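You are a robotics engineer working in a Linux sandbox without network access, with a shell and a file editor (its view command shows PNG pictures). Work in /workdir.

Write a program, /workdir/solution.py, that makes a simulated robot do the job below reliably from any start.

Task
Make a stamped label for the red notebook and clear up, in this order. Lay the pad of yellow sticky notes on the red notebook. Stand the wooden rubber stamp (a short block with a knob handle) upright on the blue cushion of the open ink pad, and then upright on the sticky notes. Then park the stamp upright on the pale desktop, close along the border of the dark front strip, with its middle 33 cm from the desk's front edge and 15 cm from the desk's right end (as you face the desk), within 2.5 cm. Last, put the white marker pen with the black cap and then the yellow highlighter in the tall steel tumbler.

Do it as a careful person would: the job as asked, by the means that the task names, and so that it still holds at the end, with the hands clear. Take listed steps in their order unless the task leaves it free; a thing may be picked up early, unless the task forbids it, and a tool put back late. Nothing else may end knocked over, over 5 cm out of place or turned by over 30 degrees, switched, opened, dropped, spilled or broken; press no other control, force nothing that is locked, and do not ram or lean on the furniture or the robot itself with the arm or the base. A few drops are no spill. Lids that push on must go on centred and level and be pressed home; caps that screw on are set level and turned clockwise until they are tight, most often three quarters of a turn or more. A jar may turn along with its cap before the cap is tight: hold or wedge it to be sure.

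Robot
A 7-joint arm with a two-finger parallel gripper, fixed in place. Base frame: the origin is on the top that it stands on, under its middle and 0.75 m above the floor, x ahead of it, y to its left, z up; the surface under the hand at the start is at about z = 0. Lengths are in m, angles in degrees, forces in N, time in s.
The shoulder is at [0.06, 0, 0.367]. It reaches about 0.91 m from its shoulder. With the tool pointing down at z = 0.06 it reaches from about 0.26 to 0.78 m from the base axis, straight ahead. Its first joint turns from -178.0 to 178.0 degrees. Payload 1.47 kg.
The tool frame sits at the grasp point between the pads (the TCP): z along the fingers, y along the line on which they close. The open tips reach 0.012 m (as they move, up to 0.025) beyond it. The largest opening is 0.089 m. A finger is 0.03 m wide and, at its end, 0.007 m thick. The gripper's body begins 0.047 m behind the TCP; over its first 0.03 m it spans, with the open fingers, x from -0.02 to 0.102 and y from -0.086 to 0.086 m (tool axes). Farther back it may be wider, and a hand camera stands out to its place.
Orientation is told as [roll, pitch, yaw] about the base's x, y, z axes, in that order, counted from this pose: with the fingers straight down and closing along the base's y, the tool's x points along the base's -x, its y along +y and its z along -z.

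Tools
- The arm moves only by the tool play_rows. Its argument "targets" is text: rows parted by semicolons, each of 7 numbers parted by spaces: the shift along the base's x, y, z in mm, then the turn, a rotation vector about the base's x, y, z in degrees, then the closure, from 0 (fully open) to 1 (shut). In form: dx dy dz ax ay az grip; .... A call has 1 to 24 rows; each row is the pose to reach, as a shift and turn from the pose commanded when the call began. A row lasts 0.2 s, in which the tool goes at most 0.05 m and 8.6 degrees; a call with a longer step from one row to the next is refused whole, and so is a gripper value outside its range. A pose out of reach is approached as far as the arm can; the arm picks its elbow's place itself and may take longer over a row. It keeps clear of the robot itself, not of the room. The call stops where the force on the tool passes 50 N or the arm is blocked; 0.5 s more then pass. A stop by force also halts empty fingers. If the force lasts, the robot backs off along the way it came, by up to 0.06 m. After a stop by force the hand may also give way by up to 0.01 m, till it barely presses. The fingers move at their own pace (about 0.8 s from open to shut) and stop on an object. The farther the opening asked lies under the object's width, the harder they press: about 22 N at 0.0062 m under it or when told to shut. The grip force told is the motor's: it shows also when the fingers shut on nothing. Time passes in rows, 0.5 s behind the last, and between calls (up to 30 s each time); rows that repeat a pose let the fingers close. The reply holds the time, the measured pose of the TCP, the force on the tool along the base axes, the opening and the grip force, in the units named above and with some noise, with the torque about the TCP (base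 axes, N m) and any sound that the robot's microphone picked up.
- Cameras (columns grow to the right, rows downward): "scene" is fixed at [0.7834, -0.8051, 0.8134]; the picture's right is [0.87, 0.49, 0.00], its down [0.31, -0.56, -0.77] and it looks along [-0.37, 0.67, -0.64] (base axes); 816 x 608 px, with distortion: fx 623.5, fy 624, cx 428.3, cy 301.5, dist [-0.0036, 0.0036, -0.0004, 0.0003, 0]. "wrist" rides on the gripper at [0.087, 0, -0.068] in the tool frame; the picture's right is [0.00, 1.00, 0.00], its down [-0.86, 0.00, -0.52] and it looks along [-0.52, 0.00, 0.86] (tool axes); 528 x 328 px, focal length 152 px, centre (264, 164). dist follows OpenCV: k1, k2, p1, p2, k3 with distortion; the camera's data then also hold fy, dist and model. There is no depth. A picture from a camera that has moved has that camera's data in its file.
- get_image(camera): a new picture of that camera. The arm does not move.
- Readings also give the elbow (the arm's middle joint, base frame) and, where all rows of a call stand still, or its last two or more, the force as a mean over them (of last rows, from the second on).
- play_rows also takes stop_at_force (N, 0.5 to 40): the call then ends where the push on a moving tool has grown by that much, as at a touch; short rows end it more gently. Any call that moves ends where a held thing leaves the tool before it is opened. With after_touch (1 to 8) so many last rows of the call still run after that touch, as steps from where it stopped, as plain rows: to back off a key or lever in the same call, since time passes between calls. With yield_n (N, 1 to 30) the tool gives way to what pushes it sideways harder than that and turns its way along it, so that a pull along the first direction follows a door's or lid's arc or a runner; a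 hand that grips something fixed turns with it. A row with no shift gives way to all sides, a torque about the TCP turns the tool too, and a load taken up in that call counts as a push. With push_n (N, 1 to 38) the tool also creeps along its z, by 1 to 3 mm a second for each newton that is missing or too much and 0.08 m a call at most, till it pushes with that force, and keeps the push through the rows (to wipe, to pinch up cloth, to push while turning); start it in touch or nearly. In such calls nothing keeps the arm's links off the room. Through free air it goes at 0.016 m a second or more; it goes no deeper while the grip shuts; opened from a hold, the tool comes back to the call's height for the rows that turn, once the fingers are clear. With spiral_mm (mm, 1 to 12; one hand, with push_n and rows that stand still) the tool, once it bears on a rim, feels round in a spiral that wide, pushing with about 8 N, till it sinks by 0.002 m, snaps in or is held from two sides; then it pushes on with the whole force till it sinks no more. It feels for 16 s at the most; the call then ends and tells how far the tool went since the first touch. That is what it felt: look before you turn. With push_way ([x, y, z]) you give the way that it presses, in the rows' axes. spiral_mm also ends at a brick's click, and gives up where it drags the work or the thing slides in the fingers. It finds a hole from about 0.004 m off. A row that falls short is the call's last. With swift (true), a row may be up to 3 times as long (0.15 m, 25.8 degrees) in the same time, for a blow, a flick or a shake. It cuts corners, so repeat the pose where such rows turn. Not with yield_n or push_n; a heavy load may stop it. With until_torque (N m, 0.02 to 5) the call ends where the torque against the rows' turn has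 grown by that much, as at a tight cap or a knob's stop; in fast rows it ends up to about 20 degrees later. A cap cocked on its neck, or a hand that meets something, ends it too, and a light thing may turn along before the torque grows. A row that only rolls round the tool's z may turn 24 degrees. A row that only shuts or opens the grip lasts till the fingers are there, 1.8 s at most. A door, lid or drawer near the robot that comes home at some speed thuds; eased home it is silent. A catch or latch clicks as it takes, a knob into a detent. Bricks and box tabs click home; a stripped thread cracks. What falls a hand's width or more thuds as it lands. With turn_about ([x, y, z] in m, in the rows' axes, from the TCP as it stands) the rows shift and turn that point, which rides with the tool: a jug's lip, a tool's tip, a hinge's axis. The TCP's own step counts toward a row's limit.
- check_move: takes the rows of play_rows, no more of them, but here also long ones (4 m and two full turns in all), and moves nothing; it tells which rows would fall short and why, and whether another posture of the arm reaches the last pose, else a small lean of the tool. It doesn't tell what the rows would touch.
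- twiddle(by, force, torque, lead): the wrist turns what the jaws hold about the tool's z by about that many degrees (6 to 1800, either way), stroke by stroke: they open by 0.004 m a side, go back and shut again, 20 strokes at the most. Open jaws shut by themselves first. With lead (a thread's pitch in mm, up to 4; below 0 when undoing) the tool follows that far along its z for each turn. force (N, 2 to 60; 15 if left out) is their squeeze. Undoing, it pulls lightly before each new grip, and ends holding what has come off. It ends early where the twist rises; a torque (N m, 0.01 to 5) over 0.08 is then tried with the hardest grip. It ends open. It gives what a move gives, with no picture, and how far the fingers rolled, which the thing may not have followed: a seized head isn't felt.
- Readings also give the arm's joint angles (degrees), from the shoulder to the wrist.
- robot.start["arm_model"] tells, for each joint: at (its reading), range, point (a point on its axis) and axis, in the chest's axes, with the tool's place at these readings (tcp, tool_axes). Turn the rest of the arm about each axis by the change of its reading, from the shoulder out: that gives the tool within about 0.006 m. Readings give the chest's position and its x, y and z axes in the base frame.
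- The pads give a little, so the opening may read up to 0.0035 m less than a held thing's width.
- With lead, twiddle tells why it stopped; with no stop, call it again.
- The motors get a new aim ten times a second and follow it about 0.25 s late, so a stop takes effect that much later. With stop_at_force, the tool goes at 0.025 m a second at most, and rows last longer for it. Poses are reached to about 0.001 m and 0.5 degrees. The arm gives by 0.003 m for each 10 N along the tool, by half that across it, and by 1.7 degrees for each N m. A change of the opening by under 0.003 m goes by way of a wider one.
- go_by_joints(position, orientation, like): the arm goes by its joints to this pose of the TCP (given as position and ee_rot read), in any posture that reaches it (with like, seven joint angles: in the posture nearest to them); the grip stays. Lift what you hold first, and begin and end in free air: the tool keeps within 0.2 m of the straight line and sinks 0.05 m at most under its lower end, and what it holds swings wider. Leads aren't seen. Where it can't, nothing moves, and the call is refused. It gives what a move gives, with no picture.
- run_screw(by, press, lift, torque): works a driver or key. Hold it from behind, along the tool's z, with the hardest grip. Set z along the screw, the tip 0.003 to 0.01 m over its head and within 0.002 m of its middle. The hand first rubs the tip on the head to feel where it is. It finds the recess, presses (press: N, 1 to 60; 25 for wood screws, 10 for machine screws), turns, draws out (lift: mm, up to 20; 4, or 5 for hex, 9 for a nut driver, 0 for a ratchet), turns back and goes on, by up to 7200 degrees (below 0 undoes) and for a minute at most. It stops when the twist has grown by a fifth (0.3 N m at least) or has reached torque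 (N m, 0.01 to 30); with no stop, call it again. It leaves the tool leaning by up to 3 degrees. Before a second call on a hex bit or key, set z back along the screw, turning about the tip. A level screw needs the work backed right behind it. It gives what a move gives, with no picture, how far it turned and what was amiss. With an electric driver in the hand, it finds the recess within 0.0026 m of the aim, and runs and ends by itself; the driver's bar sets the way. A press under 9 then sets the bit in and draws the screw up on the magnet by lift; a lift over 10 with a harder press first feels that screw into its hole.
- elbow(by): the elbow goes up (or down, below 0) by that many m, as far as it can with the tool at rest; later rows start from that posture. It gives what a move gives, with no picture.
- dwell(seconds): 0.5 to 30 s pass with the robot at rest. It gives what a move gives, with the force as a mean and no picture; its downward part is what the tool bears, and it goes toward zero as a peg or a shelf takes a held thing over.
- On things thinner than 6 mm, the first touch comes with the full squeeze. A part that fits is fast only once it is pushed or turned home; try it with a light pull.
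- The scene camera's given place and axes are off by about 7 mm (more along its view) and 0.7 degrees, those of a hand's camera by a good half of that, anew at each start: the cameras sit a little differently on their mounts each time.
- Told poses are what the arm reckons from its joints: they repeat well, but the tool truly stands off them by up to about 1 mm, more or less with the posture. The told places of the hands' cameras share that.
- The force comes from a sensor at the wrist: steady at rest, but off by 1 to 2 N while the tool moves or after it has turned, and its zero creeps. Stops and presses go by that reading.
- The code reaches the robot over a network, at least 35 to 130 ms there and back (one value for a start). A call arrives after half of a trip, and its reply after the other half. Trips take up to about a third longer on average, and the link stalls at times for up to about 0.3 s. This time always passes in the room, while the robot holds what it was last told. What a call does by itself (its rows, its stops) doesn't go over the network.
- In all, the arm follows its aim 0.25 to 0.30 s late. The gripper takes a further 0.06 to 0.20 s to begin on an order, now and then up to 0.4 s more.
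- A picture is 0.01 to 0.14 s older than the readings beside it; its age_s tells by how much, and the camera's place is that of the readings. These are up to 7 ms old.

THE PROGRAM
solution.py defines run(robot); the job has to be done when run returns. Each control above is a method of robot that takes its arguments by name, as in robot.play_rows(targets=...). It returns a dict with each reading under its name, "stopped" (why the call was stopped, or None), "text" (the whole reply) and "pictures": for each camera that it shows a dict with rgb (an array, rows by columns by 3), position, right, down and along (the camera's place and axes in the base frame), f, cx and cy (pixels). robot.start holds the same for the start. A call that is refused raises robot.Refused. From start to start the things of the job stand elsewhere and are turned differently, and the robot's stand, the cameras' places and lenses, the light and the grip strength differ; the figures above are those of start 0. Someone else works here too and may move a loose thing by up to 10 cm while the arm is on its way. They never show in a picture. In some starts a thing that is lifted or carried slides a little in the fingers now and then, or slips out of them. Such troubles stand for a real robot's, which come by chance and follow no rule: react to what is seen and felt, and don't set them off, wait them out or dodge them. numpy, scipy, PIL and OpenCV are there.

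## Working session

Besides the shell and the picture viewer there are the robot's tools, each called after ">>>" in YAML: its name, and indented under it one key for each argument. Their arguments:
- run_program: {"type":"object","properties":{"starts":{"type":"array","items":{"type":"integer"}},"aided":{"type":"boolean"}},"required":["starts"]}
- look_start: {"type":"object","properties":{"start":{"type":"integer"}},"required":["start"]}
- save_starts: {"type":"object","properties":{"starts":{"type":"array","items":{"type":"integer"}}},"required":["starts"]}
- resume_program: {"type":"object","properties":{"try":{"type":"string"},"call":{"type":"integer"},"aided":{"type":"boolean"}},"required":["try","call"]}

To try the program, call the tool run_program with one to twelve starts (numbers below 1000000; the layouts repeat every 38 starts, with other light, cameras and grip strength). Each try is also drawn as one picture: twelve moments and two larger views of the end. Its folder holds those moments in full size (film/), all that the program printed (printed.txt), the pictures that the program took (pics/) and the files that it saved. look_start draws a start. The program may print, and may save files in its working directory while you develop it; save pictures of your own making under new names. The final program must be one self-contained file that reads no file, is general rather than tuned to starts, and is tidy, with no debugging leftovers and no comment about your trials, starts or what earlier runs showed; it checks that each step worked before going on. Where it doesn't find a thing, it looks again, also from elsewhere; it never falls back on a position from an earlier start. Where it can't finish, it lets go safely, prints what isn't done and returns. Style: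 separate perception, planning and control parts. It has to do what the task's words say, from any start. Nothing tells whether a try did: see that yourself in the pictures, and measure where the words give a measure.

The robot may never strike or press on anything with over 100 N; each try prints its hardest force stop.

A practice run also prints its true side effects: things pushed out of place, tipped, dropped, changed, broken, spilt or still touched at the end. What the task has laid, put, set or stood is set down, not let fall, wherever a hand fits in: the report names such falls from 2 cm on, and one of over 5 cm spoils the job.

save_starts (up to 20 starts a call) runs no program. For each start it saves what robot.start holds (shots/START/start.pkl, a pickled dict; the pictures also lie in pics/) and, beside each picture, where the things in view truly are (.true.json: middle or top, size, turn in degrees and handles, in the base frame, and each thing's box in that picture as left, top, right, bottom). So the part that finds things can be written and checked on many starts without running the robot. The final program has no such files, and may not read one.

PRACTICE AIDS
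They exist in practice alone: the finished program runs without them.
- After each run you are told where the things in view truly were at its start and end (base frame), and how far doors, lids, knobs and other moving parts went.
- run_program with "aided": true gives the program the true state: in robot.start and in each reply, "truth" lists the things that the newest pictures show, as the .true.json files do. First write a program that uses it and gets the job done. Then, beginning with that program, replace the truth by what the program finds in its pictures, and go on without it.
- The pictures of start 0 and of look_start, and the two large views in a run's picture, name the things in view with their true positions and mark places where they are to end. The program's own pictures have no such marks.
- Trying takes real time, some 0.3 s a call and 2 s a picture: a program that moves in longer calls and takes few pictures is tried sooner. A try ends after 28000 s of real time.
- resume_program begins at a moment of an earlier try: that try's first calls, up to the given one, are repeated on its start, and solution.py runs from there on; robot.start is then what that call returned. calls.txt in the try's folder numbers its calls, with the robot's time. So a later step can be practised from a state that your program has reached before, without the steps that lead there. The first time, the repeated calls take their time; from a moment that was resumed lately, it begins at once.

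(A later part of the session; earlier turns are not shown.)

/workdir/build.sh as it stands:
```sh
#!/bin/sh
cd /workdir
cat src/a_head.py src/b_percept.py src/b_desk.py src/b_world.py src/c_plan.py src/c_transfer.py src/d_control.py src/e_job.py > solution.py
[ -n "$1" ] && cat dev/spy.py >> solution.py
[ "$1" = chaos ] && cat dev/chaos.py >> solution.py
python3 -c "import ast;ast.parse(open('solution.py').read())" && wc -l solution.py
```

```bash
cd /workdir; cat src/b_percept.py
```

```text
# =============================================================================
# Perception
# =============================================================================

RED, BLUE, YELLOW, WOOD, DARK, LIGHT, EDGE = range(7)
CUE_CHANNEL = np.array([0, 1, 2, 3, 4, 4, 4])
CUE_SIGN = np.array([1, 1, 1, 1, -1, 1, 1], np.float32)
CUE_FLOOR = np.array([0.3, 0.3, 0.3, 0.8, 0.1, 0.1, 0.1], np.float32)
CUE_FULL = np.array([0.45, 0.45, 0.45, 0.45, 0.22, 0.1, 0.15], np.float32)
USUAL_BIAS, HALO_SPREAD = np.array([0.5, 0, 0]), 0.8
FINEST_PIXEL = 0.0005


def cue_maps(rgb):
    """Per pixel: how red, blue, yellow and wood-coloured it is, and how bright (desktop = 1)."""
    soft = cv2.GaussianBlur(rgb, (0, 0), 0.7)
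    logs = np.log(soft + 0.06)
    r, y = logs[..., 0] - logs[..., 1], logs[..., 1] - logs[..., 2]
    orange = r - 0.45 * y
    shadow_tint = np.interp(soft.mean(-1), (0.11, 0.2, 0.55), (0, 0.13, 0)).astype(np.float32)
    colours = [(r - 1.2 * np.maximum(y, 0) - 0.1) / 0.35, (-y - 0.5 * r - 0.18) / 0.35,
               np.min([(y - 0.07) / 0.24, (-orange - 0.05) / 0.12, (r + 0.35) / 0.15], 0),
               np.min([(y - shadow_tint - 0.07) / 0.16, (orange + 0.14) / 0.1, (0.27 - orange) / 0.1], 0)]
    return np.stack([*np.clip(colours, 0, 1), cv2.GaussianBlur(rgb.mean(-1), (0, 0), 0.5)])


def contrast(inner, outer, cues):
    """The step from inside to outside in the direction that a cue expects, and its strength (-1 to 1)."""
    step = np.where(cues == EDGE, np.maximum(outer - inner, 0.6 * (inner - outer)), CUE_SIGN[cues] * (inner - outer))
    return step, np.clip(step / (inner + outer + CUE_FLOOR[cues]) / CUE_FULL[cues], -1, 1)


class Solid:
    """A convex part of a thing, with the cue that tells it from what is around it."""

    def __init__(self, cue, corners):
        self.cue, self.corners = cue, np.asarray(corners, float)
        self.planes = np.unique(ConvexHull(self.corners).equations.round(6), axis=0)

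    @np.errstate(divide="ignore", invalid="ignore")
    def entry(self, eye, points, grown):
        """Where sight lines enter it, as a part of the way to their points; inf if they don't."""
        rates = (points - eye) @ self.planes[:, :3].T
        parts = (grown - self.planes[:, 3] - self.planes[:, :3] @ eye) / rates
        enter, leave = np.where(rates < 0, parts, 0).max(1), np.where(rates > 0, parts, np.inf).min(1)
        return np.where(enter < leave, enter, np.inf)

    def silhouette(self, eye):
        """Starts and ends of the edges that bound it as seen from an eye, clockwise."""
        rays = self.corners - eye
        along = unit(unit(rays).mean(0))
        right = unit(np.cross(along, (0.36, 0.48, 0.8)))
        flat = rays @ np.stack([right, np.cross(along, right)], 1) / (rays @ along)[:, None]
        order = cv2.convexHull(flat.astype(np.float32), returnPoints=False)[:, 0]
        return self.corners[order], self.corners[np.roll(order, -1)]


def slab(cue, xs, ys, zs):
    return Solid(cue, list(itertools.product(xs, ys, zs)))


def turned(cue, profile, lying=False):
    """Solid of revolution from (height, radius) pairs, about z or, lying, about x."""
    corners = np.vstack([radius * heading(deg(np.arange(0, 360, 18))) + height * Z for height, radius in profile])
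    return Solid(cue, np.roll(corners, 1, 1) if lying else corners)


PARTS = {
    NOTES: [slab(YELLOW, (-0.038, 0.038), (-0.038, 0.038), (0, 0.010)),
            slab(LIGHT, (-0.038, 0.038), (-0.038, 0.038), (0.0095, 0.010))],
    NOTEBOOK: [slab(RED, (-0.076, 0.076), (-0.106, 0.106), (0.011, 0.013))],
    CUSHION: [slab(BLUE, (-0.049, 0.049), (-0.030, 0.030), (0.013, 0.014)),
              slab(DARK, (-0.054, 0.054), (-0.036, 0.107), (0, 0.012))],
    STAMP: [turned(WOOD, [(0.046, 0.007), (0.056, 0.0125), (KNOB_HEIGHT, KNOB_RADIUS), (0.073, 0.013), (0.078, 0.009)]),
            turned(WOOD, [(BLOCK_HEIGHT, 0.007), (0.05, 0.007)]),
            slab(WOOD, (-0.030, 0.030), (-0.014, 0.014), (0.004, BLOCK_HEIGHT))],
    MARKER: [turned(DARK, [(0.0195, 0.009), (0.0675, 0.0085)], True),
             turned(LIGHT, [(-0.06, 0.0085), (0.0195, 0.0085)], True),
             turned(DARK, [(-0.0675, 0.0075), (-0.06, 0.008)], True)],
    HIGHLIGHTER: [turned(YELLOW, [(-0.053, 0.0083), (0.055, 0.0085), (0.061, 0.005)], True),
                  turned(LIGHT, [(-0.061, 0.008), (-0.053, 0.0083)], True)],
    TUMBLER: [turned(EDGE, [(0, 0.032), (0.01, 0.0355), (0.16, 0.0365)])],
}
# One side of the stamp's block bears a white label, which may face up when the stamp lies.
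LYING_STAMP = PARTS[STAMP][:2] + [Solid(EDGE, PARTS[STAMP][2].corners)]
STAND_PLATE = slab(EDGE, (-0.135, 0.135), (-0.13, 0.225), (0.07, 0.10))


@dataclass
class Outline:
    """Points on a thing's outline in its own frame, with outward normals, tangents and cues."""
    points: np.ndarray
    normals: np.ndarray
    tangents: np.ndarray
    cues: np.ndarray

    def __getitem__(self, chosen):
        return Outline(self.points[chosen], self.normals[chosen], self.tangents[chosen], self.cues[chosen])


def outline(name, place, eye, count=80):
    """About count points on the outlines of a thing's parts; short sides get more than their share."""
    parts = LYING_STAMP if name == STAMP and place[2, 2] < 0.5 else PARTS[name]
    eye = (eye - place[:3, 3]) @ place[:3, :3]
    edges = [part.silhouette(eye) for part in parts]
    starts, ends = (np.vstack([edge[k] for edge in edges]) for k in (0, 1))
    owners = np.repeat(np.arange(len(edges)), [len(edge[0]) for edge in edges])
    spans = np.cross(unit(ends - eye), unit(starts - eye))
    lengths, normals = np.linalg.norm(spans, axis=1), unit(spans)
    shares = lengths / np.sqrt((normals @ normals.T > 0.8) @ lengths + 1e-9)
    along = np.interp((np.arange(count) + 0.5) / count, np.append(0, np.cumsum(shares)) / shares.sum(),
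                      np.arange(len(shares) + 1))
    edge = along.astype(int)
    points = starts[edge] + (0.06 + 0.88 * (along - edge))[:, None] * (ends - starts)[edge]
    cues = np.array([part.cue for part in parts])[owners[edge]]
    shown = np.ones(count, bool)
    for k, part in enumerate(parts if len(edges) > 1 else ()):
        entry = part.entry(eye, points, -0.0004)
        shown &= (owners[edge] == k) | (entry > np.where((cues == part.cue) & (cues < DARK), 9, 1))
    return Outline(points, normals[edge], unit(ends - starts)[edge], cues)[shown]


class View:
    """A picture with its camera's pose, the tool's pose and the robot's parts that may hide things."""

    def __init__(self, source, picture, pose_filter, tool, spheres):
        self.source, self.filter, self.tool = source, pose_filter, tool
        self.focal = np.array([picture["f"], picture.get("fy", picture["f"])], np.float32)
        self.centre = np.array([picture["cx"], picture["cy"]], np.float32)
        self.rgb = picture["rgb"].astype(np.float32)
        if picture.get("dist") is not None:
            matrix = np.array([[self.focal[0], 0, self.centre[0]], [0, self.focal[1], self.centre[1]], [0, 0, 1]])
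            self.rgb = cv2.undistort(self.rgb, matrix, np.array(picture["dist"], float))
        axes = np.column_stack([picture["right"], picture["down"], picture["along"]])
        self.told = pose(picture["position"], Rotation.from_matrix(axes).as_matrix())
        self.spheres = spheres[np.linalg.norm(spheres[:, :3] - self.eye, axis=1) > spheres[:, 3] + 0.03]
        self.maps = None

    @property
    def camera(self):
        return self.told @ self.filter.poses[self.source]

    @property
    def eye(self):
        return self.camera[:3, 3]

    def blur(self, place):
        """By how many pixels a place may show off, as the camera's pose isn't known exactly."""
        doubt = self.filter.spread(self.source)
        return np.hypot(0.7, 0.5 * self.focal[0] * (doubt[0] / np.linalg.norm(place[:3, 3] - self.eye) + doubt[3]))

    def pixels(self, points):
        """Where points in the camera's frame show."""
        depths = np.maximum(points[..., 2], 1e-4)
        return np.stack([points[..., k] / depths * self.focal[k] + self.centre[k] for k in (0, 1)], -1)

    def frames(self, pixels):
        return ((pixels > 2) & (pixels < np.array(self.rgb.shape[1::-1]) - 3)).all(-1)

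    def project(self, points):
        return self.pixels((points - self.eye) @ self.camera[:3, :3])

    def sample(self, pixels, channels):
        """Values at pixels (m, n, 2), each of the n columns from its own channel."""
        height, width = self.maps.shape[1:]
        columns = np.clip(pixels[..., 0], 0, width - 1).astype(np.float32)
        rows = (np.clip(pixels[..., 1], 0, height - 1) + channels * height).astype(np.float32)
        return cv2.remap(self.maps.reshape(-1, width), columns, rows, cv2.INTER_LINEAR)

    def shows(self, points, others=()):
        """Which points (n, 3) are in the picture and not behind the robot or other things."""
        shown = self.frames(self.project(points))
        rays, centres = points - self.eye, self.spheres[:, :3] - self.eye
        lengths = np.linalg.norm(rays, axis=1)[:, None]
        along = rays @ centres.T / lengths
        nearest = np.clip(along, 0, lengths + 0.003)
        misses = dot(centres, centres) - 2 * nearest * along + nearest ** 2
        shown &= (misses > (self.spheres[:, 3] + 0.002 + 1.5 * nearest / self.focal[0]) ** 2).all(1)
        shown &= STAND_PLATE.entry(self.eye, points, 0.003) > 1
        for name, place in others:
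            inverse = np.linalg.inv(place)
            eye, local = apply(inverse, self.eye[None])[0], apply(inverse, points)
            for part in PARTS[name]:
                shown &= part.entry(eye, local, 0.002) > 1 - 0.008 / lengths[:, 0]
        return shown

    @cached_property
    def desktop_shown(self):
        """Per pixel: 0 where the robot hides the desktop's plane, else 1."""
        height, width = self.rgb.shape[:2]
        pixels = np.dstack(np.meshgrid(np.arange(3, width, 6), np.arange(3, height, 6)))
        rays = np.dstack([(pixels - self.centre) / self.focal, np.ones(pixels.shape[:2])]) @ self.camera[:3, :3].T
        points = self.eye + rays * self.eye[2] / np.maximum(-rays[..., 2:], 0.1)
        shown = ndimage.binary_erosion(self.shows(points.reshape(-1, 3)).reshape(pixels.shape[:2]))
        return cv2.resize(shown.astype(np.uint8), (width, height), interpolation=cv2.INTER_NEAREST)

    @cached_property
    def _desktop_logs(self):
        return np.where(self.desktop_shown[..., None], np.log(self.rgb + 6), np.float32(np.nan))

    def colours(self, points):
        """Log colours at points (m, n, 3) on the desktop; nan where they aren't seen."""
        pixels = np.clip(self.project(points), -9, 9999).astype(np.float32)
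        return cv2.remap(self._desktop_logs, pixels[..., 0], pixels[..., 1], cv2.INTER_LINEAR,
                         borderValue=(np.nan,) * 3)


def nudged(place, change, pivot):
    """A pose after a small shift and a turn about a pivot, both in the parent's axes."""
    spin = cv2.Rodrigues(np.asarray(change[3:], float))[0]
    return pose(pivot + change[:3] + spin @ (place[:3, 3] - pivot), spin @ place[:3, :3])


@dataclass
class Sighting:
    """A thing's outline matched to the edges in one picture.

    The edges may be biased in three ways: colours bleed outwards, and the picture is shifted in u and v.
    """
    view: View
    points: np.ndarray
    directions: np.ndarray
    bias_slopes: np.ndarray
    edges: np.ndarray
    weights: np.ndarray
    share: float
    pixel_size: float

    @property
    def quality(self):
        return self.weights.mean()

    @property
    def worth(self):
        """1 for a whole thing seen from close by, less for part of it or from afar."""
        return self.share / max(1.0, 500 * self.pixel_size)

    def misses(self, place, bias=USUAL_BIAS):
        """How far the edges lie outside the outline of a pose, in pixels."""
        return self.edges - self.bias_slopes @ bias - dot(self.view.project(apply(place, self.points)), self.directions)

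    def slopes(self, place, hinge):
        """Change of the outline's pixels per shift along a frame's axes and per turn about them."""
        points, camera = apply(place, self.points), self.view.camera
        local = (points - camera[:3, 3]) @ camera[:3, :3]
        across = self.directions * self.view.focal / local[:, 2:]
        pull = np.column_stack([across, -dot(across, local[:, :2]) / local[:, 2]]) @ camera[:3, :3].T
        return np.hstack([pull @ hinge[:3, :3], np.cross(points - hinge[:3, 3], pull) @ hinge[:3, :3]])


@dataclass
class Match:
    """A thing's pose with the sightings that bear on it."""
    name: str
    place: np.ndarray
    sightings: list

    @property
    def worth(self):
        return sum(sighting.worth for sighting in self.sightings)

    @property
    def quality(self):
        return sum(sighting.worth * sighting.quality for sighting in self.sightings) / max(self.worth, 1e-9)

    @property
    def merit(self):
        """Above 0 if the pictures speak for the pose."""
        return (self.quality - 0.4) * self.worth


def yellow_beyond_tip(view, place):
    """From 0 to 1; it is high where the white ring under the highlighter's cap is mistaken for the pen's end."""
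    tip, further = view.project(apply(place, np.outer((0.055, 0.061), X)))
    radius = view.focal[0] * SIZE[HIGHLIGHTER][1] / 2 / np.linalg.norm(place[:3, 3] - view.eye)
    return view.sample((further + np.outer((1.4, 1.9), radius * unit(further - tip)))[None], YELLOW).mean()


def wood_in_knob(view, place, others):
    """From 0 to 1; it is low where the stamp's knob should show and something else does."""
    core = KNOB_HEIGHT * Z + np.vstack([0.008 * np.eye(3), -0.008 * np.eye(3), np.outer((0, -0.014, -0.022), Z)])
    eye, points = (view.eye - place[:3, 3]) @ place[:3, :3], apply(place, core)
    points = points[(PARTS[STAMP][2].entry(eye, core, 0.002) > 1) & view.shows(points, others)]
    return 1.0 if len(points) < 3 else min(1.0, view.sample(view.project(points)[None], WOOD).mean() / 0.4)


def match_edges(view, name, place, bias, reach, others):
    """Looks for an edge within reach (m) of each visible point of a thing's outline."""
    whole = outline(name, place, view.eye)
    line = whole[view.shows(apply(place, whole.points), others)]
    if len(line.points) < 12:
        return None
    pixels, ahead, beside = (view.project(apply(place, line.points + step))
                             for step in (0, 1e-4 * line.tangents, reach * line.normals))
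    tangents = unit(ahead - pixels)
    directions = np.column_stack([tangents[:, 1], -tangents[:, 0]])
    bias_slopes = np.column_stack([line.cues < DARK, directions])
    widths = np.clip(np.abs(dot(beside - pixels, directions)), 1.5, reach / FINEST_PIXEL)
    pixels = pixels + (bias_slopes @ bias)[:, None] * directions
    span = np.ceil(1.5 * widths.max()) + 2
    offsets = np.arange(-span, span + 0.1, 0.5)
    crossings = pixels + offsets[:, None, None] * directions
    profile = np.mean([view.sample(crossings + side * tangents, CUE_CHANNEL[line.cues]) for side in (-1, 0, 1)], 0)
    steps, strengths = contrast(profile[:-6], profile[6:], line.cues)
    peaks = (steps[1:-1] >= steps[:-2]) & (steps[1:-1] >= steps[2:])
    offsets = offsets[4:-4]
    merits = peaks * np.clip(strengths[1:-1], 0, 1) * np.exp(-0.5 * (offsets[:, None] / widths) ** 2)
    best, each = (merits * (1 + 0.2 * steps[1:-1] / (np.abs(steps).max(0) + 1e-6))).argmax(0), np.arange(len(pixels))
    before, peak, after = (steps[best + k, each] for k in range(3))
    found = offsets[best] + 0.25 * np.clip((after - before) / (2 * peak - before - after + 1e-6), -1, 1)
    sight, share = place[:3, 3] - view.eye, len(pixels) / len(whole.points)
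    if name in PENS:
        share *= min(1.0, 2 * np.linalg.norm(np.cross(unit(sight), place[:3, 0])))
    weights = merits[best, each]
    if name == HIGHLIGHTER:
        weights[line.points[:, 0] > 0.05] *= 1 - 0.95 * yellow_beyond_tip(view, place)
    if name == STAMP:
        weights *= wood_in_knob(view, place, others)
    return Sighting(view, line.points, directions, bias_slopes, dot(pixels, directions) + found, weights,
                    share, np.linalg.norm(sight) / view.focal[0])


def fit(views, name, start, hinge, spread, others):
    """Draws a thing's pose to the edges near its outline; it may shift and turn in a hinge frame by a spread."""
    bias_spreads = [np.append(HALO_SPREAD, [view.blur(start)] * 2) for view in views]
    stiffness = np.concatenate([spread, *bias_spreads]) ** -2.0
    change, place = np.zeros(len(stiffness)), start
    biases = change[6:].reshape(-1, 3)
    for reach, rounds in ((0.006, 3), (0.004, 2), (0.003, 2), (0.002, 0)):
        sightings = {k: match_edges(view, name, place, USUAL_BIAS + biases[k], reach, others)
                     for k, view in enumerate(views)}
        sightings = {k: sighting for k, sighting in sightings.items() if sighting}
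        if not sightings:
            break
        for _ in range(rounds):
            normal, pull = np.diag(stiffness), -stiffness * change
            for k, sighting in sightings.items():
                misses = sighting.misses(place, USUAL_BIAS + biases[k])
                slopes = np.hstack([sighting.slopes(place, hinge),
                                    np.kron(np.eye(len(views))[k], sighting.bias_slopes)])
                weights = 0.4 * sighting.weights / (max(1.0, 0.7 * reach / sighting.pixel_size) ** 2 + misses ** 2)
                normal, pull = normal + slopes.T * weights @ slopes, pull + slopes.T @ (weights * misses)
            change += np.linalg.solve(normal, pull)
            place = nudged(start, (change[:6].reshape(2, 3) @ hinge[:3, :3].T).ravel(), hinge[:3, 3])
    return Match(name, place, list(sightings.values()))


def sweep(view, name, rests, shifts, on_desk=False, count=3):
    """The poses, of some rests each moved by some shifts, whose outlines suit a picture best."""
    body = PARTS[name][0]
    middles = apply(np.array(rests), body.corners.mean(0)[None]).mean(0) + shifts
    around = np.vstack([np.zeros(3), *(part * SIZE[name][0] * heading(deg(np.arange(0, 360, step)))
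                                       for part, step in ((0.2, 45), (0.36, 15))[:1 + (name in PENS)])])
    pixels = view.project(middles[:, None] + around)
    useful = view.frames(pixels) & (np.linalg.norm(middles - view.eye, axis=1) < 0.004 * view.focal[0])[:, None]
    if body.cue < DARK:
        useful &= view.sample(pixels, body.cue) > 0.5
    useful = useful.sum(1) > 1
    groups = np.unique(np.round(unit(middles[useful] - view.eye) / 0.5), axis=0, return_inverse=True)[1]
    found, inverse = [], np.linalg.inv(view.camera)
    for group in np.unique(groups):
        spots = shifts[useful][groups == group]
        moves = (spots @ inverse[:3, :3].T).astype(np.float32)[:, None]
        for rest in rests:
            line = outline(name, shifted(rest, spots.mean(0)), view.eye, 36)
            sides = [apply(inverse @ rest, line.points + side * line.normals).astype(np.float32)
                     for side in (-0.005, 0.005)]
            pixels = [view.pixels(moves + side) for side in sides]
            scores = contrast(*(view.sample(side, CUE_CHANNEL[line.cues]) for side in pixels), line.cues)[1] - 0.2
            if on_desk:
                scores *= cv2.remap(view.desktop_shown, pixels[0], None, cv2.INTER_NEAREST)
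            scores = scores.mean(1)
            found.append((scores.max(), shifted(rest, spots[scores.argmax()])))
    chosen = []
    for score, place in sorted(found, key=lambda pair: -pair[0]):
        if score <= 0 or len(chosen) == count:
            break
        if all(shift > 0.015 or angle > deg(25) for shift, angle in (pose_gap(place, other) for other in chosen)):
            chosen.append(place)
    return chosen
```

```bash
cd /workdir; cat src/e_job.py
```

```text
# =============================================================================
# The job
# =============================================================================

class Worker:
    """Moves, looks and handles things, checking each of its actions."""

    TRIES = 6
    TOUCH = 3.0
    BOTH = ("wrist", "scene")
    # Azimuth from the desk's long axis, reach, height, tilt and roll of the tool for looking over the desk.
    OVERVIEWS = [(deg(azimuth), reach, height, deg(tilt), deg(roll)) for azimuth, reach, height, tilt, roll in (
        (7, 0.42, 0.30, 15, -50), (-43, 0.42, 0.30, 15, 0), (-10, 0.68, 0.24, 25, 0),
        (-22, 0.66, 0.22, 30, 0), (10, 0.6, 0.22, 20, 0), (0, 0.3, 0.22, -10, 0),
        (-40, 0.26, 0.22, -10, 0), (-80, 0.3, 0.22, 0, 0), (-20, 0.46, 0.22, 10, 0))]
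    FIRST_OVERVIEWS = 3

    def __init__(self, robot):
        self.arm = Arm(robot.start)
        self.control = Controller(robot, self.arm)
        self.world = World(self.arm)
        self.planner = TransferPlanner(self.arm, self.world)
        self.first_views = [self.view(camera, picture) for camera, picture in robot.start["pictures"].items()]

    # Moving

    @property
    def load(self):
        return Load(self.control.opening, self.world.held, self.world.in_hand)

    def check_hold(self):
        name = self.world.held
        if name and self.control.opening < 0.5 * HELD_WIDTH[name]:
            self.world.release(self.control.tool, dropped=True)
            self.control.set_opening(OPEN_WIDTH[name])
            raise Trouble(f"the {name} slipped out of the fingers")

    def expect(self, arrived):
        self.check_hold()
        if not arrived:
            raise Trouble(f"a move ended early ({self.control.readings['stopped'] or 'short of its aim'})")

    def go(self, joints):
        """Goes to a posture if there is a free way to it; tells whether there is."""
        route = self.planner.route(self.control.joints, joints, self.load, self.planner.obstacles())
        for posture in route or ():
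            self.expect(self.control.follow(posture))
        return bool(route)

    def go_to_any(self, postures):
        return any(self.go(joints) for joints in postures[:3])

    def withdraw(self):
        """Draws the hand back from whatever it is close to."""
        control, prisms = self.control, self.planner.obstacles()
        if (self.planner.gaps(control.joints, self.load, prisms) < Planner.TRAVEL_GAPS).any():
            shifts = self.planner.lifts(control.tool) if self.world.held else self.planner.retreats(control.tool)
            way = self.planner.way_out(control.joints, shifts, self.load, prisms)
            if way:
                control.slide(shifted(control.aim, way[0]), touch=4 * self.TOUCH)

    # Looking

    def view(self, camera, picture=None):
        control, picture = self.control, picture or self.control.picture(camera)
        return self.world.view(camera, picture, control.joints, control.tool, control.opening)

    def look(self, *sought, cameras=BOTH):
        """Takes pictures and updates what is known; returns the names of the things seen."""
        return self.world.observe([self.view(camera) for camera in cameras], sought)

    def glance(self, name):
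        """Looks for a thing with the wrist camera; returns the view if the thing is seen in it."""
        view = self.view("wrist")
        return view if name in self.world.observe([view], [name]) else None

    def tour(self, overviews, along=None):
        """Visits places for looking over the desk and yields the views from each."""
        along = yaw_of(self.world.desk.frame) if along is None else along
        for azimuth, *rest in overviews:
            if self.go_to_any(self.planner.overview(along + azimuth, *rest, self.load)):
                yield [self.view(camera) for camera in self.BOTH]

    def survey(self):
        """Finds the desk's edges and all the things."""
        world, views = self.world, self.first_views
        self.control.set_opening(0.01)
        glances = self.tour([(azimuth, 0.4, 0.4, deg(15), 0) for azimuth in deg([0, -50, 50])], along=0)
        for more in itertools.chain([[]], glances):
            views += more
            world.desk = Desk.find(views)
            if world.desk:
                break
        else:
            raise Trouble("can't see the desk's dark strip")
        for more in self.tour(self.OVERVIEWS[:self.FIRST_OVERVIEWS]):
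            views += more
        for more in itertools.chain([[]], self.tour(self.OVERVIEWS[self.FIRST_OVERVIEWS:])):
            views += more
            world.survey(views)
            is_measured = world.desk.measure([view for view in views if view.source == "wrist"])
            if is_measured and len(world.places()) == len(SIZE):
                return

    def look_down_at(self, name, height):
        """Looks at a thing from above, following it if it lies elsewhere; returns the wrist's view if it is seen."""
        for _ in range(3):
            place = self.world.places()[name]
            if not self.go_to_any(self.planner.lookouts(place[:3, 3] + SIZE[name][2] * Z, self.load, height)):
                break
            view = self.glance(name)
            if not view:
                self.look(name, cameras=["scene"])
            elif name == STAMP and self.has_moved(name, place, 0.012, deg(40)):
                self.look(name)
            if not self.has_moved(name, place, 0.012 if name == TUMBLER else 0.04, np.pi):
                return view
        return None

    def look_near(self, name):
        """Looks for a thing around where it was; returns a view of it from above if it is seen."""
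        return name in self.world.places() and (self.look_down_at(name, 0.2) or self.look_down_at(name, 0.32))

    def find(self, name):
        """Looks for a thing around where it was, then all over the desk; returns a view of it from above."""
        view = self.look_near(name)
        for views in () if view else self.tour(self.OVERVIEWS):
            view = self.world.locate(views, name) and self.look_down_at(name, 0.2)
            if view:
                break
        if not view:
            self.world.false_places[name].clear()
            raise Trouble(f"can't find the {name}")
        return view

    def has_moved(self, name, before, distance, angle):
        shift, spin = pose_gap(before, self.world.places()[name])
        return shift > distance or (spin > angle and name != TUMBLER)

    # Handling

    def pull(self, name, station):
        """Draws a thing along with the fingertips on its top, unless it proves to lie elsewhere."""
        control, planned = self.control, self.world.places()[name]
        self.glance(name)
        if not self.has_moved(name, planned, 0.008, np.pi):
            self.expect(control.slide(station.tool @ pose(-0.012 * Z)))
            control.slide(station.tool @ pose(0.003 * Z), step=0.0015, touch=self.TOUCH)
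            control.wipe((station.exit - station.tool)[:3, 3], 2 * self.TOUCH)
            self.expect(control.slide(shifted(control.aim, 0.04 * Z)))

    def rake(self, pen, goal):
        """Draws a far thing nearer with the side of a pen, and lays the pen aside."""
        control = self.control
        self.find(pen)
        self.take(pen, goal)
        station = self.bring(goal)
        stroke = self.planner.stroke(station, self.load, goal)
        self.world.handled.add(goal.base)
        self.expect(control.slide(station.tool, touch=2 * self.TOUCH))
        control.slide(shifted(station.tool, stroke), step=0.004, touch=2 * self.TOUCH)
        for shift in (0.005 * Z - 0.015 * unit(stroke), 0.04 * Z):
            self.expect(control.slide(shifted(control.aim, shift)))
        self.look(goal.base)
        self.put_back()

    def draw_nearer(self, name):
        """Draws a thing into easier reach, with the fingertips or else with a pen."""
        self.control.set_opening(0)
        for station in itertools.islice(self.planner.pulls(name), 3):
            if self.go(station.entry_joints):
                return self.pull(name, station)
        for pen, goal in self.planner.rakes(name):
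            return self.rake(pen, goal)
        self.world.forget(name)
        raise Trouble(f"can't reach the {name}")

    def picks(self, name, goal, shunned):
        """Stations for taking a thing, with their costs: first those that suit its goal, then those for a new grip."""
        def is_new(transfer):
            gaps = [pose_gap(transfer[0].tool, tool) for tool in shunned]
            return all(shift > 0.006 or angle > deg(8) for shift, angle in gaps)

        asides = [] if name == NOTES else self.planner.asides(name, self.world.places()[name])
        for target in [goal] + asides:
            for pick, _, cost in itertools.islice(filter(is_new, self.planner.transfers(name, target)), 8):
                yield pick, cost

    def approach(self, name, goal, shunned):
        """Brings the open hand near a thing; returns the station for taking it, or None if it needs another try."""
        planned = self.world.places()[name]
        for pick, cost in self.picks(name, goal, shunned):
            if name == NOTES and cost > 4 and any(self.planner.pulls(name)):
                break
            self.control.set_opening(pick.entry_opening)
            if self.go(pick.entry_joints):
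                if not self.glance(name):
                    self.find(name)
                    if self.has_moved(name, planned, 0.012, deg(10)) or not self.go(pick.entry_joints):
                        return None
                if self.has_moved(name, planned, 0.012, deg(10)):
                    return None
                return pick.following(planned, self.world.places()[name], turning=name != STAMP or planned[2, 2] < 0.7)
        self.draw_nearer(name)
        self.find(name)
        return None

    def grasp(self, name, pick):
        """Closes in on a thing and grips it; backs off and tells so if it isn't between the fingers."""
        control, seen = self.control, self.world.places()[name]
        self.expect(control.slide(pick.entry))
        if control.slide(pick.tool, touch=2 * self.TOUCH):
            self.glance(name)
            if not self.has_moved(name, seen, 0.006, deg(10)):
                control.set_opening(0)
                if abs(control.opening - pick.exit_opening) < 0.006:
                    return True
                control.set_opening(pick.entry_opening)
        self.expect(control.slide(pick.entry))
        self.find(name)
        return False

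    def lift(self, name, pick):
        """Lifts a gripped thing; sets it back and tells so if the fingers may have caught the ink pad too."""
        control, world, pad = self.control, self.world, self.world.places().get(CUSHION)
        fingers = carried(control.tool, finger_spheres(control.opening))
        is_close = CUSHION in world.beneath(name) and least_gap(fingers, thing_prisms(CUSHION, pad)) < 0.005
        world.take(name, control.tool, pick.exit_opening)
        self.expect(control.slide(pick.exit))
        seen = self.look(cameras=["wrist"])
        if is_close and (CUSHION not in seen or self.has_moved(CUSHION, pad, 0.015, np.pi)):
            control.slide(pick.tool, touch=self.TOUCH)
            self.let_go((pick.entry - pick.tool)[:3, 3])
            self.find(name)
            return False
        return True

    def take(self, name, goal):
        """Takes a thing in such a way that it can be put at its goal."""
        failed = []
        for _ in range(self.TRIES):
            pick = self.approach(name, goal, failed)
            if pick and self.grasp(name, pick) and self.lift(name, pick):
                return
            failed += [pick.tool] if pick else []
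        self.world.forget(name)
        raise Trouble(f"can't get hold of the {name}")

    def bring(self, goal):
        """Carries the held thing to just above its goal and lines it up by sight; returns the station there."""
        control, looked = self.control, False
        for _ in range(self.TRIES):
            for station in itertools.islice(self.planner.puts(self.load, goal, control.joints, steady=looked), 4):
                distance, angle = pose_gap(control.tool, station.entry)
                if looked and distance < 0.025 and angle < deg(16):
                    self.expect(control.slide(station.entry))
                    return station
                if self.go(station.entry_joints):
                    break
            else:
                raise Trouble(f"can't find a way to put down the {self.world.held}")
            looked, seen = True, self.look(goal.base)
            if self.world.held not in seen:
                control.wait()
                self.check_hold()
                raise Trouble(f"can't see the {self.world.held} in the fingers")
            if goal.base and goal.base not in seen:
                planned = self.world.places()[goal.base]
                self.find(goal.base)
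                looked = not self.has_moved(goal.base, planned, 0.008, np.pi) and self.go(station.entry_joints)
        raise Trouble(f"can't line up the {self.world.held}")

    def let_go(self, retreat):
        self.control.set_opening(self.load.loosened().opening)
        self.world.release(self.control.tool)
        self.expect(self.control.slide(shifted(self.control.aim, retreat)))

    def set_down(self, goal):
        """Lowers the held thing at its goal till it touches, and lets go."""
        control, station = self.control, self.bring(goal)
        early = not control.slide(shifted(station.tool, 0.012 * Z), touch=2 * self.TOUCH)
        if early or control.slide(shifted(station.tool, -0.012 * Z), step=0.0015, touch=self.TOUCH):
            self.expect(control.slide(station.entry))
            raise Trouble(f"the {self.world.held} didn't touch down at the expected height")
        self.check_hold()
        self.let_go((station.exit - station.tool)[:3, 3])

    def can_put(self, goal):
        """Tells whether the held thing is seen to be held in a way that suits its goal."""
        return self.world.held in self.look() and any(self.planner.puts(self.load, goal, self.control.joints))

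    def put_back(self):
        """Frees the hand: sets the held thing down on a free part of the desk, or else right below."""
        for goal in self.planner.asides(self.world.held, self.world.taken_from):
            try:
                return self.set_down(goal)
            except Trouble:
                if not self.world.held:
                    return
        self.control.slide(shifted(self.control.aim, -self.control.aim[2, 3] * Z), step=0.004, touch=self.TOUCH)
        self.let_go(0.06 * Z)


class Job(Worker):
    """The task's steps in their order."""

    ATTEMPTS = 10

    def __init__(self, robot):
        super().__init__(robot)
        self.first_insides = {}
        self.undone = ["the whole job"]

    def place(self, name, goal):
        """Puts a thing on its spot and sees that it is there."""
        if self.world.held != name:
            if goal.base and goal.base not in self.world.places():
                self.find(goal.base)
            self.find(name)
            self.take(name, goal)
        self.set_down(goal)
        if not self.glance(name):
            self.find(name)
        if not goal.holds(self.world.places(), name):
            raise Trouble(f"the {name} ended up off the mark")

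    def tumbler_has_filled(self, pen):
        """Looks into the tumbler; tells whether its inside has changed since the first look made for a pen."""
        self.control.set_opening(OPEN_WIDTH[pen])
        view = self.find(TUMBLER)
        inside = self.world.tumbler_inside(view)
        if pen in self.world.handled and self.world.lies_on_rim(view, pen):
            return False
        return inside_change(self.first_insides.setdefault(pen, inside), inside) > 0.0035

    def insert(self, goal):
        """Lowers the held pen into the tumbler and lets go; if it doesn't go in, lifts it again to try another side."""
        control, world, station = self.control, self.world, self.bring(goal)
        at_rim = shifted(station.tool, (goal.depth(station.tool @ world.in_hand) - 0.01) * Z)
        if control.slide(at_rim, step=0.004, touch=self.TOUCH):
            control.slide(station.tool, step=0.004, touch=self.TOUCH)
        self.check_hold()
        self.glance(world.held)
        is_stuck = control.tool[2, 3] > station.tool[2, 3] + 0.025
        if is_stuck or not goal.takes(world.places(), control.tool @ world.in_hand):
            goal.side += deg(110)
            self.expect(control.slide(station.entry))
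            return False
        self.let_go((station.exit - station.tool)[:3, 3])
        return True

    def stow(self, name, goal):
        """Puts a pen into the tumbler and sees that it is there; one that has slipped may have fallen in already."""
        if self.world.held != name:
            if self.tumbler_has_filled(name) and not self.look_near(name):
                self.world.stowed.add(name)
                return
            self.find(name)
            self.take(name, goal)
        if not any(self.insert(goal) for _ in range(4)):
            raise Trouble(f"the {name} met something on its way into the tumbler")
        if not self.tumbler_has_filled(name) and self.look_near(name):
            raise Trouble(f"the {name} isn't in the tumbler")
        self.world.stowed.add(name)

    def attempt(self, action, name, goal):
        """Tries a step several times; tells whether it worked."""
        for tries in range(self.ATTEMPTS):
            try:
                if tries:
                    self.withdraw()
                    if self.world.held and (self.world.held != name or tries % 2 == 0 or not self.can_put(goal)):
                        self.put_back()
                action(name, goal)
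                return True
            except (Trouble, self.control.robot.Refused) as trouble:
                print(f"Trouble: {trouble}.")
        return False

    def steps(self):
        """Each step as its words, its action, its thing and its goal."""
        def top(base):
            return pose(SIZE[base][2] * Z)

        side = self.arm.outward(self.world.places().get(TUMBLER, pose())[:3, 3])
        return [
            ("lay the sticky notes on the notebook", self.place, NOTES,
             Spot(NOTEBOOK, top(NOTEBOOK), slack=0.015, tolerance=0.04, period=np.pi / 2)),
            ("stand the stamp on the ink pad", self.place, STAMP,
             Spot(CUSHION, top(CUSHION), slack=0.005, tolerance=0.015, alignment=1.0)),
            ("stand the stamp on the sticky notes", self.place, STAMP,
             Spot(NOTES, top(NOTES), slack=0.005, tolerance=0.018, period=np.pi / 2)),
            ("park the stamp", self.place, STAMP,
             Spot(None, self.world.desk.parking(), slack=0.006, tolerance=0.012, alignment=2.0)),
            ("put the marker pen in the tumbler", self.stow, MARKER,
             Inside(SIZE[MARKER][0], side, lower_offset=-0.007, upper_offset=0.015)),
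            ("put the highlighter in the tumbler", self.stow, HIGHLIGHTER,
             Inside(SIZE[HIGHLIGHTER][0], side + deg(130), lower_offset=0.018, upper_offset=0.017))]

    def work(self):
        """Does the steps in their order, then sees that the sticky notes and the stamp have stayed in place."""
        self.survey()
        steps = self.steps()
        self.undone = [words for words, *_ in steps]
        for words, action, name, goal in steps:
            if not self.attempt(action, name, goal):
                return
            self.undone.remove(words)
        for words, action, name, goal in (steps[0], steps[3]):
            self.undone.append(words)
            self.find(name)
            if goal.holds(self.world.places(), name) or self.attempt(action, name, goal):
                self.undone.remove(words)

    def finish(self):
        """Leaves the hand empty and clear of the desk."""
        self.withdraw()
        if self.world.held:
            self.put_back()
        if self.world.desk:
            azimuth, *rest = self.OVERVIEWS[1]
            self.go_to_any(self.planner.overview(yaw_of(self.world.desk.frame) + azimuth, *rest, self.load))


def run(robot):
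    job = Job(robot)
    for part in (job.work, job.finish):
        try:
            part()
        except (Trouble, robot.Refused) as trouble:
            print(f"Trouble: {trouble}.")
    for words in job.undone:
        print(f"Not done: {words}.")
```

```bash
cd /workdir; sed -n 1,90p src/b_world.py; cat src/d_control.py src/b_desk.py
```

```text
STANDING = np.array([0.03, 0.03, 0.0003, 0.003, 0.003, 0.4])
FALLEN = np.array([0.03, 0.03, 0.006, 0.1, 0.1, 0.4])
GRIPPED = np.array([0.002, 0.0005, 0.002, 0.01, 0.03, 0.01])
SLIDING = np.array([0.004, 0.0005, 0.004, 0.02, 0.3, 0.02])
NUDGED = np.array([0.008, 0.008, 0.001, 0.003, 0.003, 0.15])
RELEASED = np.array([0.002, 0.002, 0.001, 0.003, 0.003, 0.04])
MOUTH_GRID = 0.9 * TUMBLER_BORE * np.dstack([*np.mgrid[-1:1:45j, -1:1:45j], np.zeros((45, 45))])


class PoseFilter:
    """Kalman filter over the poses of things and the cameras' offsets from their told poses.

    The errors are small shifts and turns: a free thing's in the base's axes about its origin,
    a camera's in its told frame, and the held thing's, whose pose is kept relative to the tool,
    in the tool's axes about the point where the pads touch it.
    """

    MOUNT_SPREADS = {"wrist": (0.005, 0.008), "scene": (0.009, 0.014)}
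    MODEL_ERROR = np.array([0.0006, 0.0006, 0.0006, 0.005, 0.005, 0.008])
    SURPRISE = 30.0

    def __init__(self):
        names = [*self.MOUNT_SPREADS, *SIZE]
        self.slots = {name: slice(6 * k, 6 * k + 6) for k, name in enumerate(names)}
        self.poses = {camera: np.eye(4) for camera in self.MOUNT_SPREADS}
        self.held = self.contact = None
        self.covariance = np.zeros((6 * len(names), 6 * len(names)))
        self.doubt_all()

    def place(self, name, tool):
        return tool @ self.poses[name] if name == self.held else self.poses[name].copy()

    def hinge(self, name, place, tool):
        return tool @ pose(self.contact) if name == self.held else pose(place[:3, 3])

    def spread(self, name):
        return np.sqrt(np.diag(self.covariance)[self.slots[name]])

    def restart(self, name, start, spread):
        """Forgets what was known of a pose."""
        slot = self.slots[name]
        self.poses[name] = start.copy()
        self.covariance[slot] = self.covariance[:, slot] = 0
        self.covariance[slot, slot] = np.diag(spread ** 2)

    def doubt_all(self):
        """Goes back to the cameras' told poses, and keeps the things' poses as first guesses only."""
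        for name, matrix in self.poses.items():
            if name in SIZE:
                self.restart(name, matrix, np.hypot(STANDING, 0.08 * (np.arange(6) < 2)))
            else:
                self.restart(name, np.eye(4), np.repeat(self.MOUNT_SPREADS[name], 3))

    def loosen(self, name, spread):
        self.covariance[self.slots[name], self.slots[name]] += np.diag(spread ** 2)

    def update(self, name, sighting):
        """Takes in a sighting, unless it is too far from what is known; tells whether it did."""
        view = sighting.view
        place = self.place(name, view.tool)
        own = sighting.slopes(place, self.hinge(name, place, view.tool))
        slopes = np.zeros((len(own), len(self.covariance)))
        slopes[:, self.slots[name]] = own
        slopes[:, self.slots[view.source]] = -sighting.slopes(place, view.told)
        misses, free = sighting.misses(place), np.hstack([own, sighting.bias_slopes])
        roots = np.sqrt(sighting.weights + 1e-3)
        regular = free @ np.linalg.lstsq(free * roots[:, None], misses * roots, rcond=1e-5)[0]
        shared = np.column_stack([own * self.MODEL_ERROR, sighting.bias_slopes * (HALO_SPREAD, 0.5, 0.5),
                                  np.full(len(own), 0.5)])
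        covariance = (slopes @ self.covariance @ slopes.T + shared @ shared.T
                      + np.diag((1 + (misses - regular) ** 2) / roots ** 2))
        if regular @ np.linalg.solve(covariance, regular) > self.SURPRISE:
            return False
        gain = np.linalg.solve(covariance, slopes @ self.covariance).T
        change = gain @ misses
        self.covariance -= gain @ covariance @ gain.T
        for name, matrix in self.poses.items():
            pivot = self.hinge(name, matrix, np.eye(4))[:3, 3] if name in SIZE else np.zeros(3)
            self.poses[name] = nudged(matrix, change[self.slots[name]], pivot)
        return True


def disc(radius, spacing):
    """Points of a level grid within a radius of the origin."""
    steps = np.arange(-radius, radius, spacing)
    points = np.dstack([*np.meshgrid(steps, steps), np.zeros((len(steps),) * 2)]).reshape(-1, 3)
    return points[np.linalg.norm(points, axis=1) < radius]



# =============================================================================
# Control
# =============================================================================

class Controller:
    """Makes the robot's calls and keeps its latest readings."""

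    TOOL_DOWN = np.diag([-1.0, 1.0, -1.0])
    MOST_ROWS = 24

    def __init__(self, robot, arm):
        self.robot, self.arm = robot, arm
        self.readings = robot.start
        self.aim = self.tool
        self.closure = 1 - min(self.opening / FULL_OPENING, 1)

    @property
    def tool(self):
        turned = Rotation.from_euler("xyz", self.readings["ee_rot"], degrees=True).as_matrix()
        return pose(self.readings["position"], turned @ self.TOOL_DOWN)

    @property
    def joints(self):
        return deg(self.readings["joint angles"])

    @property
    def opening(self):
        return self.readings["finger_gap"]

    def _settle(self, reply, target):
        """Takes in a reply; tells whether the tool came to its target."""
        self.readings = reply
        distance, angle = pose_gap(self.tool, target)
        arrived = not reply["stopped"] and distance < 0.004 and angle < deg(2)
        self.aim = target if arrived else self.tool
        return arrived

    def _play(self, targets, **options):
        for first in range(0, len(targets), self.MOST_ROWS):
            batch, rows = targets[first:first + self.MOST_ROWS], []
            for target in batch:
                shift = 1000 * (target[:3, 3] - self.aim[:3, 3])
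                spin = Rotation.from_matrix(target[:3, :3] @ self.aim[:3, :3].T).as_rotvec(degrees=True)
                rows.append(" ".join(f"{value:.3f}" for value in (*shift, *spin, self.closure)))
            if not self._settle(self.robot.play_rows(targets="; ".join(rows), **options), batch[-1]):
                return False
        return True

    def _line(self, start, target, step):
        distance, angle = pose_gap(start, target)
        spin = Rotation.from_matrix(target[:3, :3] @ start[:3, :3].T).as_rotvec()
        return [pose(start[:3, 3] + part * (target[:3, 3] - start[:3, 3]),
                     Rotation.from_rotvec(part * spin).as_matrix() @ start[:3, :3])
                for part in np.linspace(0, 1, int(max(distance / step, angle / deg(6))) + 2)[1:]]

    def slide(self, target, step=0.02, touch=None):
        """Moves the tool in a straight line; tells whether it arrived.

        With touch, the move ends where the push on the tool has grown by that force.
        """
        options = {"stop_at_force": touch} if touch else {}
        for _ in range(2):
            arrived = self._play(self._line(self.aim, target, step), **options)
            if arrived or self.readings["stopped"]:
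                break
        return arrived

    def wipe(self, shift, force):
        """Moves the tool along a level top while it presses down on it."""
        self._play(self._line(self.aim, shifted(self.aim, shift), 0.004), push_n=force, push_way=[0, 0, -1])
        self.aim = self.tool

    def _swing(self, joints):
        target = self.arm.tool(joints)
        angles = Rotation.from_matrix(target[:3, :3] @ self.TOOL_DOWN).as_euler("xyz", degrees=True)
        return self._settle(self.robot.go_by_joints(
            position=target[:3, 3].tolist(), orientation=angles.tolist(), like=np.degrees(joints).tolist()), target)

    def _trace(self, start, end):
        stops = [self.aim, *self.arm.tool(np.linspace(start, end, 4)[1:])]
        return self._play([target for a, b in zip(stops, stops[1:]) for target in self._line(a, b, 0.02)])

    def _is_plain(self, path):
        """Whether the tool keeps near its straight line along some postures, and hardly sinks under its ends."""
        places = self.arm.tool(path)[:, :3, 3]
        bow = np.linalg.norm(places - np.linspace(places[0], places[-1], len(places)), axis=1).max()
        return bow < 0.12 and places[:, 2].min() > places[[0, -1], 2].min() - 0.03

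    def follow(self, goal):
        """Moves all joints evenly to a posture; tells whether the tool arrived.

        The move is made in plain pieces, since on others the robot takes ways of its own that ignore loose things.
        It refuses joint moves close to the furniture; there, rows trace the same way.
        """
        count = int(np.abs(goal - self.joints).max() / deg(12)) + 2
        path, done = np.linspace(self.joints, goal, count + 1), 0
        while done < count:
            ends = [end for end in range(done + 1, count + 1) if self._is_plain(path[done:end + 1])]
            for end in sorted({ends[0], ends[len(ends) // 2], *ends[-2:]}, reverse=True):
                try:
                    arrived = self._swing(path[end])
                    break
                except self.robot.Refused:
                    continue
            else:
                arrived = self._trace(path[done], path[end])
            if not arrived:
                return False
            done = end
        return True

    def set_opening(self, opening):
        closure = float(np.clip(1 - opening / FULL_OPENING, 0, 1))
        if abs(closure - self.closure) > 0.01:
            self.closure = closure
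            self._play([self.aim])
            if self.readings["stopped"]:
                self._play([self.aim])

    def wait(self):
        """Lets a moment pass and takes new readings."""
        self.readings = self.robot.dwell(seconds=0.5)

    def picture(self, camera):
        return self.robot.get_image(camera=camera)["pictures"][camera]


def strongest_edge(views, frame, span, offsets, turns, tint, focus=0.3):
    """The line on the desktop, near a frame's x axis, across which the log colour grows most by a tint.

    Returns the line's frame and the mean growth towards its y. What is nearer than focus counts most.
    """
    grid = np.dstack([*np.meshgrid(np.linspace(*span, 60), offsets), np.zeros((len(offsets), 60))])
    sums, counts = np.zeros((2, len(turns), len(offsets) - 4))
    for (k, angle), view in itertools.product(enumerate(turns), views):
        points = apply(frame @ turn(Z, angle), grid)
        shades = view.colours(points) @ tint
        steps = np.clip(shades[4:] - shades[:-4], -1, 1)
        weights = np.isfinite(steps) / (focus ** 2 + dot(points - view.eye, points - view.eye)[2:-2]) ** 2
        sums[k] += (weights * np.nan_to_num(steps)).sum(1)
        counts[k] += weights.sum(1)
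    scores = ndimage.gaussian_filter1d(sums / (counts + 0.5 * counts.max() + 1e-9), 1.0)
    k, j = np.unravel_index(scores.argmax(), scores.shape)
    return frame @ turn(Z, turns[k]) @ pose(offsets[j + 2] * Y), sums[k, j] / (counts[k, j] + 1e-9)


class Desk:
    """The desk's edges, in a frame whose x runs along the dark strip's border and whose y points into the pale part."""

    BRIGHTER, GREYER = np.full(3, 1 / 3), np.array([-3.0, 0, 3.0])
    PARKING_FROM_FRONT, PARKING_FROM_END = 0.33, 0.15
    FREE_DEPTH, CLUTTER_HEIGHT = 0.26, 0.05

    def __init__(self, frame):
        self.frame, self.front, self.end = frame, -self.PARKING_FROM_FRONT, np.inf

    @classmethod
    def find(cls, views):
        """The desk with its border placed roughly, or None if the views don't show it."""
        frame, growth = strongest_edge(
            views, pose(), (0.15, 0.85), np.arange(-0.32, 0.32, 0.01), deg(np.arange(-180, 180, 2)), cls.BRIGHTER, 3)
        return cls(frame) if growth > 0.25 else None

    def measure(self, views):
        """Finds the border, the right end and the front edge exactly; tells whether the end was seen."""
        def crosswise(x):
            return self.frame @ level_pose(x, 0, 0, np.pi / 2)

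        middle = 0.6
        border = strongest_edge(views, self.frame @ pose(middle * X), (-0.35, 0.3), np.arange(-0.07, 0.07, 0.0015),
                                deg(np.arange(-4, 4.1, 0.25)), self.BRIGHTER)[0]
        self.frame = border @ pose(-middle * X)
        end = strongest_edge(views, crosswise(0.9), (0.01, 0.45), np.arange(-0.4, 0.4, 0.005), [0], self.BRIGHTER)[0]
        end, end_growth = strongest_edge(views, end, (0.01, 0.3), np.arange(-0.02, 0.02, 0.0015), [0], self.BRIGHTER)
        front, front_growth = strongest_edge(
            views, self.frame, (0.15, 0.85), np.arange(-0.37, -0.28, 0.004), [0], self.GREYER)
        if end_growth > 0.2:
            self.end = self.local(end[:3, 3])[0]
        if front_growth > 0.1:
            self.front = self.local(front[:3, 3])[1]
        return end_growth > 0.2

    def local(self, points):
        return (points - self.frame[:3, 3]) @ self.frame[:3, :3]

    def pale(self, views):
        """The pale top's colour in some views of one camera."""
        band = np.dstack([*np.meshgrid(np.linspace(0.15, 0.85, 60), np.linspace(0.03, 0.2, 12)), np.zeros((12, 60))])
        colours = np.vstack([view.colours(apply(self.frame, band)).reshape(-1, 3) for view in views])
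        colours = colours[np.isfinite(colours[:, 0])]
        if len(colours) < 30:
            return np.percentile(views[0].rgb, 80, (0, 1)).astype(np.float32)
        brightness = colours.mean(1)
        low, high = np.percentile(brightness, (45, 85))
        return np.exp(np.median(colours[(brightness >= low) & (brightness <= high)], 0)) - 6

    def inset(self, points):
        """How far points lie inside the front edge and the right end."""
        local = self.local(points)
        return np.minimum(local[..., 1] - self.front, self.end - local[..., 0])

    def clutter(self, free_points):
        """The back of the desk, where other people's things lie, as an obstacle; it begins well behind some points."""
        depth = max([self.FREE_DEPTH] + [self.local(point)[1] + 0.06 for point in free_points])
        return Prism(self.frame @ pose((depth + 0.5) * Y), (2, 0.5), 0, 0, self.CLUTTER_HEIGHT)

    def parking(self):
        """Where the stamp is to stand: at the given measures, and wholly on the pale top."""
        if np.isinf(self.end):
            raise Trouble("can't see the desk's right end")
        depth = np.clip(self.front + self.PARKING_FROM_FRONT, SIZE[STAMP][1] / 2 + 0.003, 0.024)
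        return self.frame @ pose((self.end - self.PARKING_FROM_END, depth, 0))
```

```bash
cd /workdir; ./build.sh; grep -n "truth\|Spy\|open(" solution.py | head; md5sum solution.py
```

```text
2387 solution.py
b0eda494e9a964ab8c148221e3f58458  solution.py
```

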